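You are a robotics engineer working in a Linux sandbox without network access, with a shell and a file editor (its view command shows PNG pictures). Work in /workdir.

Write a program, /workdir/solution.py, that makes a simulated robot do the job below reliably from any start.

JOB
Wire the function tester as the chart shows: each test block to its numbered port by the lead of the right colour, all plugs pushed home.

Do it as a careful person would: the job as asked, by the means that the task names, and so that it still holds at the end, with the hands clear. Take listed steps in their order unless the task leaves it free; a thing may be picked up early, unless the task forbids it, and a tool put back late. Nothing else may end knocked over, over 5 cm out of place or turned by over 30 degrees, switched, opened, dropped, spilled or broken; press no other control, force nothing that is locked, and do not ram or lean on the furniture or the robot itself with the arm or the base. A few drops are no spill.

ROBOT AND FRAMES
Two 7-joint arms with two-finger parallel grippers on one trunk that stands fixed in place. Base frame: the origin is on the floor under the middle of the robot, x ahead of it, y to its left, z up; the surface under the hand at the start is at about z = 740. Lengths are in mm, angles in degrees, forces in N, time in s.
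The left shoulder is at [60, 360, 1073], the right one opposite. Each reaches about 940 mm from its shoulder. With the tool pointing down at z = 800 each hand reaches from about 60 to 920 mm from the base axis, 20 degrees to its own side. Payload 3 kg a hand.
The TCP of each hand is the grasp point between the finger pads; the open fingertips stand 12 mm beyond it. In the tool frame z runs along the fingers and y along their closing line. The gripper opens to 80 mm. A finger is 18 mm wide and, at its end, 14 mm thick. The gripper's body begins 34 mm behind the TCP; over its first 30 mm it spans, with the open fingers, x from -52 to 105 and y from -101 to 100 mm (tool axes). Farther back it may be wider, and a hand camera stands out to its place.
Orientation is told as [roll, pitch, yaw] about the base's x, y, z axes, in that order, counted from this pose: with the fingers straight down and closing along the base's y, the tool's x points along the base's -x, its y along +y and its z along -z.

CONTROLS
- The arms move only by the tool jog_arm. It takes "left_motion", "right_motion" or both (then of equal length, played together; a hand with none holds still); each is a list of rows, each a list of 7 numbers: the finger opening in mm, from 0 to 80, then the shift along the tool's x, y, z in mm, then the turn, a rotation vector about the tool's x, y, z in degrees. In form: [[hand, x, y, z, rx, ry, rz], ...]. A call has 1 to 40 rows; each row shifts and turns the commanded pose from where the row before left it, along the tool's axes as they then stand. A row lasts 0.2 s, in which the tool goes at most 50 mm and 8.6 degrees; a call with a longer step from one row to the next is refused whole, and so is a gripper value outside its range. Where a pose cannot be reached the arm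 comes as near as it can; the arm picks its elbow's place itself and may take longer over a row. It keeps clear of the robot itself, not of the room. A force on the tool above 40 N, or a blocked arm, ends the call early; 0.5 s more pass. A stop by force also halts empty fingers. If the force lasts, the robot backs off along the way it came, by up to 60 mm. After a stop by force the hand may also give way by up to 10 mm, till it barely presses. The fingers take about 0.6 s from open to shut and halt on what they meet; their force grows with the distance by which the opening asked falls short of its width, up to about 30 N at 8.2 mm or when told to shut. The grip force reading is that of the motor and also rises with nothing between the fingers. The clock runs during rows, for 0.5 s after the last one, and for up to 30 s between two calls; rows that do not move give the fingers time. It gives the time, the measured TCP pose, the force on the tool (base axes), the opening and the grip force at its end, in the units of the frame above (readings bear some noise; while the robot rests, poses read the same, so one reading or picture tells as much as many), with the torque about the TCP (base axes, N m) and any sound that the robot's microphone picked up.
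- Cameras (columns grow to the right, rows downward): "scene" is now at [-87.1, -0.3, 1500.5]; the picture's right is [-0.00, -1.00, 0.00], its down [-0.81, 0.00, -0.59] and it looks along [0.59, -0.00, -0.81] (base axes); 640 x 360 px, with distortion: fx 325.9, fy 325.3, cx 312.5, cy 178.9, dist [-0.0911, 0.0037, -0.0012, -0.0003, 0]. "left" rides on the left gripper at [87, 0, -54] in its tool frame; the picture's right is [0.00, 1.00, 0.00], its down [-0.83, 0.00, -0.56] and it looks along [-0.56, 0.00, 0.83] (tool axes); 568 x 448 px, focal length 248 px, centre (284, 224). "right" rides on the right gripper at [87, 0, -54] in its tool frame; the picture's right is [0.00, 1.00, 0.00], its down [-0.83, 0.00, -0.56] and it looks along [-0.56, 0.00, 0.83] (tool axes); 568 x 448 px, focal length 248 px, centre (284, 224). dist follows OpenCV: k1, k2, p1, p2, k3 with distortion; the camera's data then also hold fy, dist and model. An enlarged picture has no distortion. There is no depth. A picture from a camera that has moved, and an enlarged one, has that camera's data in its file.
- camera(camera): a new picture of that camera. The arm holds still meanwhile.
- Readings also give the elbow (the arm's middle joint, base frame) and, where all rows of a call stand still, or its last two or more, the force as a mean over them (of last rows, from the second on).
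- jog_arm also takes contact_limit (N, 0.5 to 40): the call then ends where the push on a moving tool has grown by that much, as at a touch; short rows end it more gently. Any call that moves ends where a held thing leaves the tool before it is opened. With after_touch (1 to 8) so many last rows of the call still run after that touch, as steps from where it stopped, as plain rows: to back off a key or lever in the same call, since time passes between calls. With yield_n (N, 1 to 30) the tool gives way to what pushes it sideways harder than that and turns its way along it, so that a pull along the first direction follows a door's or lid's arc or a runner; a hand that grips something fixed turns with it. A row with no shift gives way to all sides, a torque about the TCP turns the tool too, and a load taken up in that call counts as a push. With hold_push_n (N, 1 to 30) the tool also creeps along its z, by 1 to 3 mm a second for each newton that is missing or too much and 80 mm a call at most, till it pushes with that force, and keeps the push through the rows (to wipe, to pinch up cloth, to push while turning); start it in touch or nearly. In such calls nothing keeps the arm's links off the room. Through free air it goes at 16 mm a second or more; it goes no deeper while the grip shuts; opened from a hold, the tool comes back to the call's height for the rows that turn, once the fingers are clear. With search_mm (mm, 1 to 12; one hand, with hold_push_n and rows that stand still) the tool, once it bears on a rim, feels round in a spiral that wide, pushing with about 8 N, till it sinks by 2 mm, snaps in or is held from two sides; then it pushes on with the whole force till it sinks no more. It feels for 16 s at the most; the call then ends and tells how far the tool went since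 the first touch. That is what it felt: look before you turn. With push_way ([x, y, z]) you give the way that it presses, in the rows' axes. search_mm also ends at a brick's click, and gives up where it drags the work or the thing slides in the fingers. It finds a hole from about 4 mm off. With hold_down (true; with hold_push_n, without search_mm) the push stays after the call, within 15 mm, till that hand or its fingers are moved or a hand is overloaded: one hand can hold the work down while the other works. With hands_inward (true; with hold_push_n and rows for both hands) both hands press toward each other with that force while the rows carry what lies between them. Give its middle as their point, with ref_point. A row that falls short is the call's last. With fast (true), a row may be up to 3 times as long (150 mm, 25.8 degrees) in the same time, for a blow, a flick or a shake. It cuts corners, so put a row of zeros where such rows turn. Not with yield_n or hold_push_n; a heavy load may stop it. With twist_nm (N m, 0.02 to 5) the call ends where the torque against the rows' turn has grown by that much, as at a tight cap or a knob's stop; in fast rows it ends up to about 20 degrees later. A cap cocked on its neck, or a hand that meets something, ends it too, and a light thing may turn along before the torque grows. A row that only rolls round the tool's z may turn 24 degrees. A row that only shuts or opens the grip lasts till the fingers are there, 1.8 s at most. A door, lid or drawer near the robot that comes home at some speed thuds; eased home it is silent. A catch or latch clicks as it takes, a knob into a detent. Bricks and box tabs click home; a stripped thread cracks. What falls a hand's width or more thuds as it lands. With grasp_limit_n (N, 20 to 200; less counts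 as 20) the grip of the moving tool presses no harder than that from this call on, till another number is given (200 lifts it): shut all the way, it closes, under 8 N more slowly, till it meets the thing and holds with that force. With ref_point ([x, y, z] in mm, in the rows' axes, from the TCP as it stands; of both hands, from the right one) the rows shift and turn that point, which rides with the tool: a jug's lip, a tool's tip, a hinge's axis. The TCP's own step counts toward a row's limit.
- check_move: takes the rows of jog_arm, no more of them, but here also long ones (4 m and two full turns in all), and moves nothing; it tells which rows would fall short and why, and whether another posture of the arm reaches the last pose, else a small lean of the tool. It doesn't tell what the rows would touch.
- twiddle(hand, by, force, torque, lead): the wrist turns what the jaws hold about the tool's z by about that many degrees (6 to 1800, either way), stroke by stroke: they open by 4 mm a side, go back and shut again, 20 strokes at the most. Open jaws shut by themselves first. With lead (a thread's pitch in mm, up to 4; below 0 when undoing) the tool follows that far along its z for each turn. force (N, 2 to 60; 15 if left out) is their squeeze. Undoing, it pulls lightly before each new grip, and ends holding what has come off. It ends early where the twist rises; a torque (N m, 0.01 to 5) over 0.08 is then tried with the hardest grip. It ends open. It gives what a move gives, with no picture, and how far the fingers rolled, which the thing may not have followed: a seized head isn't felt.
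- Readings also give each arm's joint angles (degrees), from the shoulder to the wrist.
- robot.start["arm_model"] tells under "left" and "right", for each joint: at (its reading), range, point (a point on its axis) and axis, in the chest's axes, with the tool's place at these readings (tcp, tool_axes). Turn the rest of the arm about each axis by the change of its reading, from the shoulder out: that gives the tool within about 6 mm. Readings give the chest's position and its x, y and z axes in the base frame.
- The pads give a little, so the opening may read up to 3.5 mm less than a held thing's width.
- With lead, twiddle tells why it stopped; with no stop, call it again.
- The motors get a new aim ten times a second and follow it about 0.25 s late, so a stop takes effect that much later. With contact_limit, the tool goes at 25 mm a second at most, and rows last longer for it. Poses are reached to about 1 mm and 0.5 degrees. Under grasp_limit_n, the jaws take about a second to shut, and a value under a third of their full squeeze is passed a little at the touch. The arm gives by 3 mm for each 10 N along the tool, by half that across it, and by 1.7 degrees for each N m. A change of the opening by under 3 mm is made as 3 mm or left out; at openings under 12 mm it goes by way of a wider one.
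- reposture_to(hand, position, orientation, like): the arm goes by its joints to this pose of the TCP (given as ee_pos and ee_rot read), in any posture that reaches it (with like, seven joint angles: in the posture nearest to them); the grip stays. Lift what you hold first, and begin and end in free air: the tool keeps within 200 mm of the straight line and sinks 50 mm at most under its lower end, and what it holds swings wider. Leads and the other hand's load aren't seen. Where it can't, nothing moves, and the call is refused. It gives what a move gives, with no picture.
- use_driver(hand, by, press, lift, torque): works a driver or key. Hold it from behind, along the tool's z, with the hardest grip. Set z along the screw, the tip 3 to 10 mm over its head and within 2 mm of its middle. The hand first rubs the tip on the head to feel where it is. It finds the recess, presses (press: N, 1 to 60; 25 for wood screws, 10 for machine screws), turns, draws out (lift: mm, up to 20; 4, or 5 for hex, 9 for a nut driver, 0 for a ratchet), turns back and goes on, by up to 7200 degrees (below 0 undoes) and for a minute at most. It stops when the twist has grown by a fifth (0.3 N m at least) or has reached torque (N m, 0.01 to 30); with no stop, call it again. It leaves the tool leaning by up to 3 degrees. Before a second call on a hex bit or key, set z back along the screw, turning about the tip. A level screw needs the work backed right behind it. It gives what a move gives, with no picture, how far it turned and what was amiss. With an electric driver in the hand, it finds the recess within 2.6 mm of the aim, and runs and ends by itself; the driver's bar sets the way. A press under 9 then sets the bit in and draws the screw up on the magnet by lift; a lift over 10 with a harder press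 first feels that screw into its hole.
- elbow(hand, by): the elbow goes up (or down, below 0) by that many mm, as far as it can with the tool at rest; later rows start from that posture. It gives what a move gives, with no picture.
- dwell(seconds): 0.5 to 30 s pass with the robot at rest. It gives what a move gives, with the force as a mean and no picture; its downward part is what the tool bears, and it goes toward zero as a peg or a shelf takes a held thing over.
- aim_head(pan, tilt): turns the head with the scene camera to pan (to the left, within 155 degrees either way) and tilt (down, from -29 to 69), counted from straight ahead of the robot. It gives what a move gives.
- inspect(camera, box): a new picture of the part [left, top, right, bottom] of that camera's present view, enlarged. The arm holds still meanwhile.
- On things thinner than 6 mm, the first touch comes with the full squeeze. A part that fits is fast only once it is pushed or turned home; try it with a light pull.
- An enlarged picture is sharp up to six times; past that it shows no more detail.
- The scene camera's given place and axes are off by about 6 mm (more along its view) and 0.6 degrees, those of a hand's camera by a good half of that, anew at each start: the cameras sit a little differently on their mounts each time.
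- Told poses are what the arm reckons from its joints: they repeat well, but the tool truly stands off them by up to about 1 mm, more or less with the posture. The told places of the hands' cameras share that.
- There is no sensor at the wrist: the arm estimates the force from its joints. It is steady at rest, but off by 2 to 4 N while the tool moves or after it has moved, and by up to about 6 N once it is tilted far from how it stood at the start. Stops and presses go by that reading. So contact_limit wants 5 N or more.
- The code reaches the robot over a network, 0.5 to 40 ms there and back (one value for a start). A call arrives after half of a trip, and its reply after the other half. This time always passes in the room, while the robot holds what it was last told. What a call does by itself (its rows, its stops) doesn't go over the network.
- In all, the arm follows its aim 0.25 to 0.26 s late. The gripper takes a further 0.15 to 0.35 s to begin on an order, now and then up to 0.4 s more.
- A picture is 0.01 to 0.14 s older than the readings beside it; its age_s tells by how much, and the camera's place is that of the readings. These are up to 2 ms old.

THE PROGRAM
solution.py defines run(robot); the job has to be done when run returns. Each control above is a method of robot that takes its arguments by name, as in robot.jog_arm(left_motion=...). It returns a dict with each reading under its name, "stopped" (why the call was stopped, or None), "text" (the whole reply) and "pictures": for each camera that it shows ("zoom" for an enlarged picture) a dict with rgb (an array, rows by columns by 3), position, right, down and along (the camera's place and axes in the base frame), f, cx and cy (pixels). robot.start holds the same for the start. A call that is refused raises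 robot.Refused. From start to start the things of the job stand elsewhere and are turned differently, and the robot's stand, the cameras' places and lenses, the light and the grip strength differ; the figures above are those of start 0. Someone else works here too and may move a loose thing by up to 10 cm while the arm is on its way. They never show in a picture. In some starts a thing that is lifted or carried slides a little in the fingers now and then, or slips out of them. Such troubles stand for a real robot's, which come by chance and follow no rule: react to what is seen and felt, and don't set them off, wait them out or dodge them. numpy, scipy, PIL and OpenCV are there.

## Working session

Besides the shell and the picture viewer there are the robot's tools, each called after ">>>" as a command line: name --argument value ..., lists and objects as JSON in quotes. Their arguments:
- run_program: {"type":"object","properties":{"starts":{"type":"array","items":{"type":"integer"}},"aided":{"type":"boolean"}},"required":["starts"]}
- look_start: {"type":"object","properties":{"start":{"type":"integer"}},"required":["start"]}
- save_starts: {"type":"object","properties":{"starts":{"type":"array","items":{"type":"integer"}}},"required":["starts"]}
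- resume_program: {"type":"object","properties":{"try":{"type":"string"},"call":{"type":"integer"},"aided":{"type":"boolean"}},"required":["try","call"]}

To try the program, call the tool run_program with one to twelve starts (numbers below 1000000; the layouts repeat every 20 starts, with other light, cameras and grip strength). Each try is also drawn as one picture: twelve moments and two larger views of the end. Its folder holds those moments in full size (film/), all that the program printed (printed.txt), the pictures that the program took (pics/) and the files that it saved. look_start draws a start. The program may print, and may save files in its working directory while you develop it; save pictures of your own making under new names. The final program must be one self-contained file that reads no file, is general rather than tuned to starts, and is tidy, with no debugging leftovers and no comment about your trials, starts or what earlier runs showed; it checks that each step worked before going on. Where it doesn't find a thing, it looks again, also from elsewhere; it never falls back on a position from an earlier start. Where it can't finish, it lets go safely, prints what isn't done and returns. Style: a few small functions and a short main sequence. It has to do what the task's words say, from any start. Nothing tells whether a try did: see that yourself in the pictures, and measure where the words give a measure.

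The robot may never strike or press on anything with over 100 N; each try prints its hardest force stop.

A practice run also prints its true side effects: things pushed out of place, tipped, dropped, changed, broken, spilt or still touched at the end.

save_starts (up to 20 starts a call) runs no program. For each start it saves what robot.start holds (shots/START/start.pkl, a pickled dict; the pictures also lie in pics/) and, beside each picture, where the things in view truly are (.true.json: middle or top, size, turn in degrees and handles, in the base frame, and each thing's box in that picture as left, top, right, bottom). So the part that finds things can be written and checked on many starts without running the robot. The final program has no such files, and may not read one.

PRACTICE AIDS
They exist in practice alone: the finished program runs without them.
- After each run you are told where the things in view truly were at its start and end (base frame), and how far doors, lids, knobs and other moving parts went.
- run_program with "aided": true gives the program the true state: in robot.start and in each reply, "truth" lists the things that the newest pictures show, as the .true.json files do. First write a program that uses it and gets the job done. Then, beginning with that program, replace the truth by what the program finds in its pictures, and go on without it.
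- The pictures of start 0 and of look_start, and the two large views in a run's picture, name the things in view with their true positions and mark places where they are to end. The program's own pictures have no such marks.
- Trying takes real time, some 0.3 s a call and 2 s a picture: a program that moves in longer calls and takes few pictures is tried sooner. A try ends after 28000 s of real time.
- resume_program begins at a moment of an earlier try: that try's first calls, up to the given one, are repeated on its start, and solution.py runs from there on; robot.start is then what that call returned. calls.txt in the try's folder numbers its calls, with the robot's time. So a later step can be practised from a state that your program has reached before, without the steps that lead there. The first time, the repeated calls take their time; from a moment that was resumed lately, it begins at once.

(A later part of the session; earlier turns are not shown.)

View /workdir/tmp/a.png

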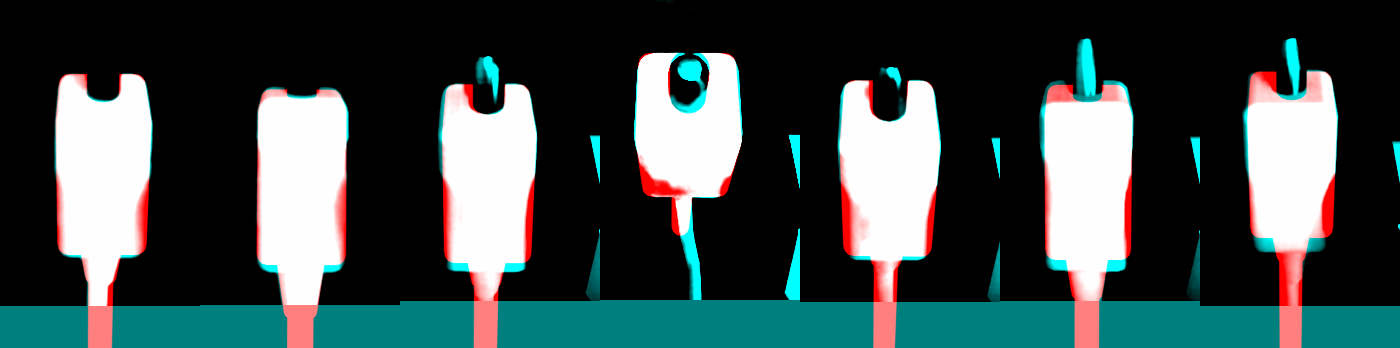

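```bash
cd /workdir && ls && wc -l src/*.py && cat mk.sh mkd.sh mkx.sh && cat src/10_head.py src/20_pictures.py src/30_reading.py
```

```text
base.py
fake.py
held.py
ins.py
maps.py
mk.sh
mkd.sh
mkx.sh
ms.sh
pics
runs
sheet.py
shots
sm.py
solution.py
src
start0
stops.py
stp.sh
surv
t_cal.py
t_first.py
t_held.py
t_map.py
t_plan.py
t_read.py
t_v.py
tmp
util.py
viz.py
x_cal.py
x_dev.py
x_pre.py
x_t1.py
x_t2.py
x_t3.py
   56 src/10_head.py
  100 src/20_pictures.py
  134 src/30_reading.py
  117 src/40_hand.py
   67 src/50_calibrate.py
  141 src/60_map.py
  219 src/70_plan.py
   97 src/80_steps.py
   41 src/90_main.py
  972 total
#!/bin/bash
# mk.sh [main file]: build solution.py from the parts
cd /workdir; cat src/[1-8]*.py ${1:-src/90_main.py} > solution.py; python3 -c "import ast;ast.parse(open('solution.py').read())"
#!/bin/bash
cd /workdir; cat src/*.py x_dev.py $1 > solution.py; python3 -c "import ast;ast.parse(open('solution.py').read())"
#!/bin/bash
cd /workdir; cat src/[1-8]*.py x_pre.py $1 > solution.py; python3 -c "import ast;ast.parse(open('solution.py').read())"
"""Wire the function tester as its chart shows.

The head camera reads the chart and the labels, the hand cameras measure the sockets. Then, looking
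anew before every step, the robot lays out plugs that it cannot grip where they lie, and carries the
others to their sockets, pushes them home and tries each with a light pull.

Lengths are in mm, angles in degrees, all in the base frame. A heading is a direction seen from above.
"""
from dataclasses import dataclass
from functools import lru_cache
from itertools import product

import cv2
import numpy as np
from scipy import ndimage
from scipy.optimize import least_squares, linear_sum_assignment, minimize
from scipy.spatial.transform import Rotation

UP = np.array([0.0, 0.0, 1.0])
TABLE = 740.0
SOCKET_HEIGHT, FIXTURE_HEIGHT = 40.0, 102.0
BODY, THICK, PIN, BOOT, CORD = 27.0, 15.0, 10.0, 11.0, 5.0
GRIP_BACK, GRIP_LEAN, GRIP_OPENING = 4.5, 15.0, 28
PLUG_WIDTHS, CORD_WIDTHS = (11.0, 16.5), (0.8, 9.0)
CARRY, DISTRUST = 90.0, 1000.0
GENTLE, PUSH = 7, 23
HUES = {'red': 0, 'yellow': 48, 'green': 135, 'blue': 218}
COLOURS = [*HUES, 'white']
SIDES = {'left': 1, 'right': -1}


class Failed(Exception):
    """A step did not work."""


def unit(heading):
    return np.array([np.cos(np.radians(heading)), np.sin(np.radians(heading)), 0.0])


def heading_of(way):
    return float(np.degrees(np.arctan2(way[1], way[0])))


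def wrap(angle):
    return (angle + 180.0) % 360.0 - 180.0


def at_height(point, height):
    return np.array([point[0], point[1], TABLE + height])


def apart(a, b):
    """Distance seen from above."""
    return np.linalg.norm((np.asarray(a) - b)[..., :2], axis=-1)


# ---------------------------------------------------------------- pictures

class Picture:
    """A picture with its camera's pose, put right by the error of the camera's mount."""

    def __init__(self, data, error):
        axes = np.column_stack([data['right'], data['down'], data['along']])
        self.data, self.rgb = data, data['rgb']
        self.position = data['position'] + axes @ error[:3]
        self.axes = axes @ Rotation.from_rotvec(error[3:], degrees=True).as_matrix()

    def project(self, points):
        seen = (np.asarray(points) - self.position) @ self.axes
        x, y = np.moveaxis(seen[..., :2] / np.maximum(seen[..., 2:], 1.0), -1, 0)
        if 'dist' in self.data:
            r2 = np.minimum(x * x + y * y, 2.0)
            k = 1 + self.data['dist'][0] * r2 + self.data['dist'][1] * r2 * r2
            x, y = k * x, k * y
        f = self.data['f']
        return np.stack([self.data['cx'] + f * x, self.data['cy'] + self.data.get('fy', f) * y], -1)

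    def sample(self, points):
        """The colours at a grid of points, and which of the points are in view."""
        pixels = (self.project(points) - 0.5).astype(np.float32)
        inside = ((pixels >= 0) & (pixels <= np.array(self.rgb.shape[1::-1]) - 1)).all(-1)
        return cv2.remap(self.rgb, pixels, None, cv2.INTER_LINEAR).astype(np.float32), inside


class Sheet:
    """A rectangle in space, as a grid with one point every `step` mm."""

    def __init__(self, middle, right, down, size, step):
        self.axes, self.step = np.array([right, down]), step
        self.origin = middle - np.array(size) / 2 @ self.axes
        self.points = self.place(np.stack(np.meshgrid(*[np.arange(int(s / step)) for s in size]), -1))

    def place(self, pixels):
        return self.origin + np.asarray(pixels) * self.step @ self.axes

    def pixel(self, points):
        return (np.asarray(points) - self.origin) @ self.axes.T / self.step


def plan_sheet(middle, heading, size):
    """A level sheet with 1 mm pixels, seen from above with that heading at the top."""
    return Sheet(middle, unit(heading - 90), -unit(heading), size, 1.0)


class Camera:
    def __init__(self, robot, name):
        self.robot, self.name, self.error = robot, name, np.zeros(6)
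        self.whole = None

    def look(self):
        self.whole = Picture(self.robot.camera(camera=self.name)['pictures'][self.name], self.error)
        return self.whole

    def zoom(self, points):
        """An enlarged picture of those points; the camera has not moved since look()."""
        pixels = self.whole.project(np.reshape(points, (-1, 3)))
        full = np.array(self.whole.rgb.shape[1::-1])
        low, high = pixels.min(0) - 4, pixels.max(0) + 4
        size = full * np.clip(((high - low) / full).max(), 1 / 6, 1)
        corner = np.clip((low + high - size) / 2, 0, full - size)
        box = [int(v) for v in (*corner, *(corner + size))]
        return Picture(self.robot.inspect(camera=self.name, box=box)['pictures']['zoom'], self.error)

    def scan(self, sheet, tiles):
        """The sheet's colours, put together from so many enlarged pictures side by side."""
        parts = np.array_split(sheet.points, tiles, axis=1)
        return np.hstack([self.zoom(part[::4, ::4]).sample(part)[0] for part in parts])


def colour_labels(rgb, grey):
    """For each pixel the index of its lead colour, or -1; `grey` is the colour of the ground."""
    hue, saturation, value = cv2.split(cv2.cvtColor((rgb / grey).astype(np.float32), cv2.COLOR_RGB2HSV))
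    labels = np.full(hue.shape, -1)
    for index, middle in enumerate(HUES.values()):
        chroma = saturation * value * (abs(wrap(hue - middle)) < 23)
        labels[(saturation > 0.25) & (chroma > 0.2) & (chroma > 0.4 * cv2.dilate(chroma, np.ones((5, 5))))] = index
    return labels


def dark_dots(rgb, step):
    """Pixels and contrasts of the socket-sized dark dots that lie on light ground."""
    grey = cv2.GaussianBlur(rgb.mean(-1), (0, 0), 0.8 / step)
    ring = np.zeros((2 * round(6.5 / step) + 1,) * 2, np.uint8)
    cv2.circle(ring, (len(ring) // 2,) * 2, len(ring) // 2, 1)
    ground = cv2.erode(grey, ring)
    contrast = (ground - grey) / (ground + 10)
    peaks = (contrast > 0.3) & (contrast == ndimage.maximum_filter(contrast, len(ring)))
    half, dots = len(ring) // 2, []
    for v, u in np.argwhere(peaks[half:-half, half:-half]) + half:
        patch = grey[v - half:v + half + 1, u - half:u + half + 1]
        dark = np.clip(ground[v, u] - 0.3 * (ground[v, u] - grey[v, u]) - patch, 0, None)
        dv, du = ndimage.center_of_mass(dark * ndimage.binary_fill_holes(ring))
        dots.append([u - half + du, v - half + dv, contrast[v, u]])
    return np.reshape(dots, (-1, 3))


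# ---------------------------------------------------------------- the fixture and the chart

class Wall:
    """The plane of the front faces of the tester and the blocks, with the sockets from left to right."""

    def __init__(self, sockets):
        self.sockets, self.middle = sockets, sockets.mean(0)
        slope = np.polyfit(sockets[:, 1], sockets[:, 0], 1)[0]
        self.heading = -float(np.degrees(np.arctan(slope)))
        self.inward, self.right = unit(self.heading), unit(self.heading - 90)

    def gap(self, points):
        """How far the points lie in front of the wall."""
        return (self.middle - points) @ self.inward

    def sheet(self, middle, size, step):
        return Sheet(middle, self.right, -UP, size, step)


def find_wall(head):
    """The wall, from the straight row of ten socket holes."""
    sheet = plan_sheet(at_height([600, 30], SOCKET_HEIGHT), 0.0, (1140, 360))
    dots = dark_dots(head.scan(sheet, 3), sheet.step)
    rows = []
    for slope in np.arange(-0.25, 0.25, 0.003):
        level = dots[:, 1] - slope * dots[:, 0]
        rows += [dots[abs(level - own) < 3] for own in level]
    row = max(rows, key=lambda dots: dots[:, 2].sum(), default=dots)
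    if len(row) < 2 * len(COLOURS):
        raise Failed('the row of sockets is not in sight')
    row = row[np.argsort(-row[:, 2])[:2 * len(COLOURS)]]
    return Wall(sheet.place(row[np.argsort(row[:, 0]), :2]))


def glyphs(ink):
    """The writing in a patch (ink high, ground low), cropped and scaled so that it can be compared."""
    ink = cv2.resize(ink, None, fx=3, fy=3, interpolation=cv2.INTER_CUBIC)
    ink = ink - np.percentile(ink, 30)
    parts, count = ndimage.label(ink > 0.5 * np.percentile(ink, 98))
    if count == 0:
        raise Failed('a label cannot be read')
    areas = np.bincount(parts.ravel())[1:]
    x, y, w, h = cv2.boundingRect(np.isin(parts, 1 + np.flatnonzero(areas > 0.1 * areas.max())).astype(np.uint8))
    crop = cv2.resize(ink[y:y + h, x:x + w], (64, 24), interpolation=cv2.INTER_AREA)
    crop = cv2.GaussianBlur(crop, (0, 0), 1.0).ravel()
    return (crop - crop.mean()) / np.linalg.norm(crop - crop.mean())


def read_labels(head, wall):
    """The writing over each socket: {socket: name} of the blocks and {socket: digit} of the ports."""
    sheet = wall.sheet(wall.middle + 12 * UP, (apart(wall.sockets[0], wall.sockets[-1]) + 160, 70), 0.5)
    grey = head.scan(sheet, 3).mean(-1)
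    names, digits = {}, {}
    for socket, (u, v) in enumerate(np.round(sheet.pixel(wall.sockets)).astype(int)):
        plate, beside = (grey[v, [u - d, u + d]].mean() for d in (22, 52))
        if beside < 0.6 * plate:
            names[socket] = glyphs(grey[v - 70:v - 30, u - 70:u + 70])
        else:
            digits[socket] = glyphs(-grey[v - 69:v - 14, u - 30:u + 30])
    return names, digits


def chart_tags(grey):
    """The corners of the chart's dark name tags, from the top row down."""
    light = grey > 0.5 * cv2.dilate(grey, np.ones((41, 41)))
    dark = cv2.morphologyEx(np.uint8(~light), cv2.MORPH_CLOSE, np.ones((3, 3)))
    dark = cv2.morphologyEx(np.uint8(ndimage.binary_fill_holes(dark)), cv2.MORPH_OPEN, np.ones((21, 21)))
    tags = []
    for outline in cv2.findContours(dark, cv2.RETR_EXTERNAL, cv2.CHAIN_APPROX_NONE)[0]:
        points = outline[:, 0].astype(np.float32)
        corners = points[[np.argmax(points @ way) for way in ([-1, -1], [1, -1], [1, 1], [-1, 1])]]
        width, height = apart(corners[1], corners[0]), apart(corners[3], corners[0])
        x, y, w, h = cv2.boundingRect(outline)
        written = light[y + h // 3:y + h - h // 3, x + w // 8:x + w - w // 8].mean() > 0.12
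        if written and 2 * height < width < min(3.6 * height, 200) and cv2.contourArea(outline) > 0.9 * width * height:
            tags.append(corners)
    columns = [[tag for tag in tags if abs(tag[0, 0] - own[0, 0]) < 50] for own in tags]
    return sorted(max(columns, key=len, default=[]), key=lambda tag: tag[0, 1])


def read_chart(head, wall):
    """The chart's rows as (block name, lead colour, port digit)."""
    back = 0.45 * wall.inward + np.sqrt(1 - 0.45 ** 2) * UP
    sheet = Sheet(wall.middle + 240 * wall.inward + 120 * UP, wall.right, -back, (840, 420), 0.8)
    rgb = head.scan(sheet, 2)
    tags = chart_tags(rgb.mean(-1))
    if len(tags) != len(COLOURS):
        raise Failed('the chart is not in sight')
    box = np.float32([[0, 0], [110, 0], [110, 40], [0, 40]])
    slope = np.mean([(tag[1] + tag[2] - tag[0] - tag[3]) / 2 for tag in tags], 0)
    rows = []
    for tag in tags:
        down = (tag[2] + tag[3] - tag[0] - tag[1]) / 2
        even = tag.mean(0) + (box / box[2] - 0.5) @ np.float32([slope, down])
        warp = cv2.getAffineTransform(even[:3].astype(np.float32), box[:3] + np.float32([0, 10]))
        rows.append(read_row(cv2.warpAffine(rgb, warp, (520, 60), borderMode=cv2.BORDER_REPLICATE)))
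    return rows


def read_row(rgb):
    """One straightened row of the chart; its tag fills columns 0 to 110 and rows 10 to 50."""
    grey = rgb.mean(-1)
    paper = np.percentile(rgb[:, 120:380].reshape(-1, 3), 70, axis=0)
    line = np.bincount(colour_labels(rgb[15:52, 120:180], paper).ravel() + 1, minlength=len(COLOURS))[1:]
    colour = COLOURS[line.argmax()] if line.max() > 150 else 'white'
    ink = rgb.max(-1) < 0.55 * paper.max()
    ink[:, :330] = False
    marks = [(x + w // 2, y + h // 2) for x, y, w, h, _ in cv2.connectedComponentsWithStats(ink.astype(np.uint8))[2][1:]
             if 18 < h < 40 and w < 30 and abs(y + h / 2 - 30) < 14]
    if not marks:
        raise Failed('a port number on the chart cannot be read')
    u, v = min(marks)
    return glyphs(grey[12:48, 3:107]), colour, glyphs(-grey[max(v - 19, 0):v + 20, u - 16:u + 17])


def match(written, labels):
    """For each piece of writing, the socket whose label looks the same."""
    likeness = np.array(written) @ np.array(list(labels.values())).T
    rows, columns = linear_sum_assignment(likeness, maximize=True)
    if len(rows) < len(written) or likeness[rows, columns].min() < 0.5:
        raise Failed('the chart does not agree with the labels')
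    return [list(labels)[column] for column in columns]


def read_wiring(head, wall):
    """For each lead colour its two sockets, the left one first; and which sockets are blocks and which ports."""
    names, colours, digits = zip(*read_chart(head, wall))
    blocks, ports = read_labels(head, wall)
    if sorted(colours) != sorted(COLOURS) or len(blocks) != len(ports):
        raise Failed('the chart does not agree with the bench')
    wiring = {colour: sorted(ends) for colour, *ends in zip(colours, match(names, blocks), match(digits, ports))}
    return wiring, list(blocks), list(ports)
```

```bash
cd /workdir && cat src/40_hand.py src/50_calibrate.py src/60_map.py
```

```text
# ---------------------------------------------------------------- the hands

@dataclass
class Pose:
    """A place of the TCP. The hand's camera side faces `heading` and is raised by `lean`."""
    point: np.ndarray
    heading: float
    lean: float

    @property
    def axes(self):
        ahead, c, s = unit(self.heading), np.cos(np.radians(self.lean)), np.sin(np.radians(self.lean))
        return np.column_stack([c * ahead + s * UP, unit(self.heading - 90), s * ahead - c * UP])

    def shifted(self, by):
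        return Pose(self.point + by, self.heading, self.lean)

    def at_height(self, height):
        return Pose(at_height(self.point, height), self.heading, self.lean)

    def toward(self, other, share):
        return Pose(*(a + share * (b - a) for a, b in zip(vars(self).values(), vars(other).values())))


class Hand:
    LENS = np.array([87.0, 0.0, -54.0])

    def __init__(self, robot, side):
        self.robot, self.side, self.sign = robot, side, SIDES[side]
        self.camera = Camera(robot, side)
        self.shoulder = np.array([60.0, 360.0 * self.sign, 1073.0])
        self.home = Pose(np.array([380.0, 540.0 * self.sign, 1060.0]), 180.0 * self.sign, 0.0)
        self.pose, self.opening, self.rest_posture = self.home, 80.0, None
        self.read(robot.start)

    def read(self, reply):
        self.reply = reply
        self.width, self.force = reply[f'{self.side}_width'], np.array(reply[f'{self.side}_wrist_force'])
        self.joints = np.array(reply[f'{self.side}_joint angles'])
        turn = Rotation.from_euler('xyz', reply[f'{self.side}_ee_rot'], degrees=True)
        self.axes = turn.as_matrix() @ np.diag([-1.0, 1.0, -1.0])
        heading = self.pose.heading + wrap(heading_of(self.axes[:, 0]) - self.pose.heading)
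        self.pose = Pose(np.array(reply[f'{self.side}_ee_pos']), heading, np.degrees(np.arcsin(self.axes[2, 0])))
        return reply

    def route(self, poses, step, turn):
        """The rows that lead through the poses, each with the pose that it ends in."""
        last, point, axes = self.pose, self.pose.point, self.axes
        for goal in poses:
            swing = np.hypot(goal.heading - last.heading, goal.lean - last.lean)
            tip = np.degrees(Rotation.from_matrix(axes.T @ last.axes).magnitude())
            count = int(max(np.linalg.norm(goal.point - last.point) / step, (swing + tip) / turn)) + 1
            for i in range(1, count + 1):
                pose = last.toward(goal, i / count)
                lag = Rotation.from_matrix(last.axes.T @ self.axes).as_rotvec() * (last is self.pose)
                aim = pose.axes @ Rotation.from_rotvec(lag * (1 - i / count)).as_matrix()
                twist = Rotation.from_matrix(axes.T @ aim).as_rotvec(degrees=True)
                yield [self.opening, *map(float, axes.T @ (pose.point - point)), *map(float, twist)], pose
                point, axes = pose.point, aim
            last = goal

    def turned(self, heading):
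        """That heading, counted the way round in which this arm's wrist gets there."""
        return self.sign * ((self.sign * heading + 35) % 360 - 35)

    def reaches(self, *poses):
        rows = [row for row, _ in self.route(poses, 150.0, 30.0)]
        return 'every row is in reach' in self.robot.check_move(**{f'{self.side}_motion': rows})

    def jog(self, rows, **options):
        return self.read(self.robot.jog_arm(**{f'{self.side}_motion': rows}, **options))

    def move(self, *poses, step=40.0, **options):
        """Go through the poses; tells whether the hand got to the last one."""
        route = list(self.route(poses, step, 8.0))
        for first in range(0, len(route), 18):
            rows, ends = zip(*route[first:first + 18])
            self.pose = ends[len(ends) // 2]
            if self.jog(list(rows), **options)['stopped']:
                return False
        return np.linalg.norm(self.pose.point - poses[-1].point) < 5 and abs(self.pose.heading - poses[-1].heading) < 4

    def go(self, *poses, **options):
        if not self.move(*poses, **options):
            raise Failed(f'the {self.side} hand did not get where it was sent')

    def settle(self, pose):
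        """Take out what is left of the way to a pose close by."""
        for _ in range(2):
            if np.linalg.norm(self.pose.point - pose.point) > 0.8:
                self.move(pose)

    def still(self, rows):
        return [[self.opening] + [0.0] * 6] * rows

    def grip(self, opening):
        self.opening = float(opening)
        self.jog(self.still(3))

    def viewpoint(self, lens, heading, lean):
        """The pose that puts the camera at `lens`."""
        pose = Pose(lens, heading, lean)
        return pose.shifted(-pose.axes @ self.LENS)

    def park(self):
        """Up and out to the side, into the posture from which every errand starts."""
        if self.pose.point[2] < TABLE + 140:
            self.move(self.pose.at_height(150))
        arrived = self.move(self.home)
        if self.rest_posture is None:
            self.rest_posture = self.joints
        elif not arrived or abs(self.joints - self.rest_posture).max() > 25:
            self.pose = self.home
            self.read(self.robot.reposture_to(hand=self.side, position=self.home.point.tolist(),
                                              orientation=[0, 0, 0], like=self.rest_posture.tolist()))


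# ---------------------------------------------------------------- calibration

def socket_pictures(hand, wall, blocks, ports):
    """Pictures of the sockets on the hand's side: straight on first, then with the hand turned."""
    tester = wall.sockets[ports].mean(0)
    outer = wall.sockets[[s for s in blocks if (wall.sockets[s, 1] - tester[1]) * hand.sign > 0] or ports].mean(0)
    views = [(outer, 120, 0, 190, 180, 0), ((outer + tester) / 2, 120, 0, 190, 180, 0), (tester, 120, 0, 190, 180, 0),
             (tester, 170, 0, 140, 180, -20), (tester, 110, 110, 190, 90, 0), (tester, 60, 0, 200, 0, 20)]
    pictures = []
    for aim, gap, aside, height, heading, lean in views:
        lens = at_height(aim - gap * wall.inward - aside * hand.sign * wall.right, height)
        if hand.move(hand.viewpoint(lens, heading * hand.sign, lean)):
            pictures.append((hand.camera, hand.camera.look().data))
    hand.park()
    return pictures


def sightings(camera, data, wall, tolerance):
    """Where the picture shows the sockets, as (camera, picture data, socket, pixel)."""
    picture = Picture(data, camera.error)
    found = []
    for socket, place in enumerate(wall.sockets):
        sheet = wall.sheet(place, (2 * tolerance + 16,) * 2, 0.4)
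        rgb, inside = picture.sample(sheet.points)
        dots = dark_dots(rgb, sheet.step) if inside.mean() > 0.9 else []
        if len(dots):
            lowest = dots[dots[:, 1].argmax(), :2]
            found.append((camera, data, socket, picture.project(sheet.place(lowest))))
    return found


def adjust(wall, cameras, seen):
    """Fit a straight, level row of sockets and the errors of the cameras' mounts to the sightings."""
    spread = np.array([[6.0] * 3 + [0.6] * 3 if camera.name == 'scene' else [3.0] * 3 + [0.35] * 3 for camera in cameras])

    def unpack(x):
        shift, slant, rise, along = *x[spread.size:spread.size + 3], x[spread.size + 3:]
        across = (wall.sockets - wall.middle) @ wall.right + along
        middle = at_height(wall.middle + shift * wall.inward, SOCKET_HEIGHT + rise)
        return x[:spread.size].reshape(-1, 6) * spread, middle + np.outer(across, unit(wall.heading - 90 + slant))

    def misfit(x):
        errors, sockets = unpack(x)
        misses = [x[:spread.size], [x[spread.size + 2] / 0.7], x[spread.size:] / 30]
        for camera, data, socket, pixel in seen:
            picture = Picture(data, errors[cameras.index(camera)])
            miss = (picture.project(sockets[socket]) - pixel) * np.linalg.norm(sockets[socket] - picture.position) / data['f']
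            misses.append(miss / 0.6 / (1 + miss @ miss / 4) ** 0.4)
        return np.concatenate(misses)

    errors, sockets = unpack(least_squares(misfit, np.zeros(spread.size + 3 + len(wall.sockets))).x)
    for camera, error in zip(cameras, errors):
        camera.error = error
    return Wall(sockets)


def calibrate(head, hands, wall, blocks, ports):
    """The wall as all three cameras see it together; their mounts are put right on the way."""
    cameras = [head] + [hand.camera for hand in hands]
    from_head = [(head, head.whole.data, socket, head.whole.project(place)) for socket, place in enumerate(wall.sockets)]
    pictures = [socket_pictures(hand, wall, blocks, ports) for hand in hands]
    for count, tolerance in ((3, 22), (None, 8), (None, 3)):
        seen = [s for own in pictures for view in own[:count] for s in sightings(*view, wall, tolerance)]
        wall = adjust(wall, cameras, from_head + seen)
    if min(sum(s[0] is hand.camera for s in seen) for hand in hands) < len(wall.sockets):
        raise Failed('the hands do not see the sockets')
    return wall
# ---------------------------------------------------------------- what lies on the table

@dataclass
class Plug:
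    """A plug lying on the table: the middle of its body and the heading of its pin."""
    point: np.ndarray
    heading: float


class Map:
    """The leads on a level sheet with 1 mm pixels, as seen from `eye`."""

    def __init__(self, sheet, rgb, valid, eye, wall):
        self.sheet, self.rgb, self.valid, self.eye = sheet, rgb, valid, eye
        rgb = cv2.GaussianBlur(rgb, (0, 0), 0.7) + 1
        small = cv2.resize(rgb, None, fx=0.25, fy=0.25, interpolation=cv2.INTER_AREA)
        ground = cv2.resize(cv2.medianBlur(np.uint8(small.clip(1, 255)), 17), rgb.shape[1::-1])
        in_front = wall.gap(sheet.points) > 3
        self.labels = colour_labels(rgb, np.median(rgb[valid & in_front], axis=0))
        light = (rgb / ground).min(-1) - 1
        white = (light > 0.2) & (light > 0.3 * cv2.dilate(light, np.ones((5, 5)))) & in_front
        self.labels[(self.labels < 0) & white] = COLOURS.index('white')
        self.labels[~valid] = -1
        for index in range(len(COLOURS)):
            parts, _ = ndimage.label(self.labels == index)
            self.labels[(parts > 0) & (np.bincount(parts.ravel())[parts] < 40)] = -1

    def pixel(self, points):
        """Where the points show on the sheet."""
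        rays = points - self.eye
        return self.sheet.pixel(self.eye + rays * (self.sheet.origin[2] - self.eye[2]) / rays[..., 2:])

    def at(self, image, points):
        u, v = np.moveaxis(self.pixel(points), -1, 0)
        return ndimage.map_coordinates(image, [v, u], order=1, mode='nearest')

    def own(self, colour):
        return self.labels == COLOURS.index(colour)

    def evidence(self, colour):
        """1 where the lead shows, -1 on the bare table, and between them where it may be covered."""
        return np.float32(np.where(self.own(colour), 1, np.where((self.labels < 0) & self.valid, -1, -0.1)))

    def clearances(self, colour):
        """Two pictures of distances: to any other lead, and to any other lead's plug."""
        others = [np.uint8(self.own(other)) for other in COLOURS if other != colour]
        plugs = [cv2.morphologyEx(mask, cv2.MORPH_OPEN, cv2.getStructuringElement(cv2.MORPH_ELLIPSE, (11, 11))) for mask in others]
        return [cv2.distanceTransform(np.uint8(sum(masks) == 0), cv2.DIST_L2, 5).clip(0, 500) for masks in (others, plugs)]

    def likeness(self, evidence, point, heading):
        """How well the outline of a plug with its boot covers the lead's colour (1 at best)."""
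        ahead, aside = unit(heading), unit(heading + 90)
        body = [point + a * BODY / 2 * ahead + b * THICK / 2 * aside + c * THICK / 2 * UP
                for a in (-1, 1) for b in (-1, 1) for c in (-1, 1)]
        boot = [point - a * ahead + b * w * aside for a, w in ((BODY / 2, 4), (BODY / 2 + BOOT + 8, 2)) for b in (-1, 1)]
        middle = np.round(self.pixel(point))
        outline = np.zeros((81, 81), np.uint8)
        for corners in (body, boot):
            pixels = np.int32(16 * (self.pixel(np.array(corners)) - middle + 40))
            cv2.fillConvexPoly(outline, cv2.convexHull(pixels), 255, cv2.LINE_AA, 4)
        return (cv2.getRectSubPix(evidence, (81, 81), tuple(middle)) * outline).sum() / outline.sum()

    def plugs(self, colour):
        """The plugs of that colour, the clearest first."""
        evidence = self.evidence(colour)
        density = cv2.GaussianBlur(np.float32(self.own(colour)), (0, 0), 6)
        fits = []
        for peak in np.argwhere((density > 0.45) & (density == ndimage.maximum_filter(density, 15))):
            below = self.sheet.place(peak[::-1])
            start = self.eye + (below - self.eye) * (TABLE + THICK / 2 - self.eye[2]) / (below[2] - self.eye[2])

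            def misfit(x):
                return -self.likeness(evidence, start + [x[0], x[1], 0], x[2])
            x = np.array(min(([0.0, 0.0, heading] for heading in range(0, 360, 10)), key=misfit))
            simplex = x + np.vstack([np.zeros(3), np.diag([2, 2, 8])])
            fit = minimize(misfit, x, method='Nelder-Mead', options={'initial_simplex': simplex, 'xatol': 0.2})
            fits.append((fit.fun, Plug(start + [*fit.x[:2], 0], wrap(fit.x[2]))))
        found = []
        for misfit, plug in sorted(fits, key=lambda fit: fit[0]):
            if misfit < -0.25 and all(apart(plug.point, other.point) > THICK for other in found):
                found.append(plug)
        return found

    def trace(self, colour, point, heading):
        """Follow a cord from that point on; its course as points 5 mm apart."""
        evidence = cv2.GaussianBlur(self.evidence(colour), (0, 0), 1.2)
        course, turns = [self.sheet.place(self.pixel(point))], np.arange(-40, 41, 4)
        while len(course) < 130:
            ways = np.array([unit(heading + turn) for turn in turns])
            rays = self.at(evidence, course[-1] + ways[:, None] * np.arange(3, 22, 2)[:, None]).mean(1)
            best = np.argmax(rays - abs(turns) / 200)
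            if rays[best] < -0.35:
                break
            heading += turns[best]
            course.append(course[-1] + 5 * ways[best])
        seen = np.flatnonzero(self.at(evidence, np.array(course)) > 0)
        return np.array(course[:seen[-1] + 1 if len(seen) else 1])

    def lying_on(self, course):
        """The colours that show along that course."""
        return {colour for colour in COLOURS if self.at(np.float32(self.own(colour)), course).max() > 0.9}

    def empty(self, sockets):
        """The numbers of the sockets whose holes show."""
        dots = dark_dots(self.rgb, self.sheet.step)
        return {number for number, pixel in enumerate(self.pixel(sockets)) if (apart(dots, [*pixel, 0]) < 5).any()}

    def cord_across(self, colour, point, heading):
        """Where the cord crosses the line through that point with that heading."""
        line = at_height(point, CORD / 2) + np.arange(-16, 16.1, 0.5)[:, None] * unit(heading)
        strength = self.at(cv2.GaussianBlur(self.evidence(colour), (0, 0), 2), line)
        if strength.max() < 0:
            raise Failed(f'the {colour} cord is no longer there')
        return line[strength.argmax()]


def table_top(rgb):
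    """Which pixels of a plan view show the table: as far from its middle as its grey prevails."""
    smooth = cv2.blur(rgb, (3, 3)) + 1.0
    tint = smooth / smooth.sum(-1, keepdims=True)
    height, width = rgb.shape[:2]
    rows, columns = slice(height // 3, 2 * height // 3), slice(width // 3, 2 * width // 3)
    grey = np.median(smooth[rows, columns], (0, 1))
    vote = ((np.linalg.norm(tint - grey / grey.sum(), axis=-1) < 0.035) & (smooth.sum(-1) > 0.4 * grey.sum())) - 0.5
    down, across = np.cumsum(vote[:, columns].mean(1)), np.cumsum(vote[rows].mean(0))
    top = np.zeros((height, width), bool)
    top[:down.argmax() - 4, across.argmin() + 5:across.argmax() - 4] = True
    return top


def survey(head, hands, wall):
    """The map of the table in front of the wall, from the head; the hands are parked."""
    eye = head.look().position
    sheet = plan_sheet(at_height(wall.middle - 136 * wall.inward, CORD / 2), wall.heading, (1280, 408))
    rgb = head.scan(sheet, 3)
    valid = table_top(rgb)
    rays = (sheet.points - eye) / np.linalg.norm(sheet.points - eye, axis=-1, keepdims=True)
    for hand in hands:
        for along in (-90, -30, 30):
            valid &= np.linalg.norm(np.cross(rays, hand.shoulder + [0, along * hand.sign, 0] - eye), axis=-1) > 72
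    return Map(sheet, rgb, valid, eye, wall)
```

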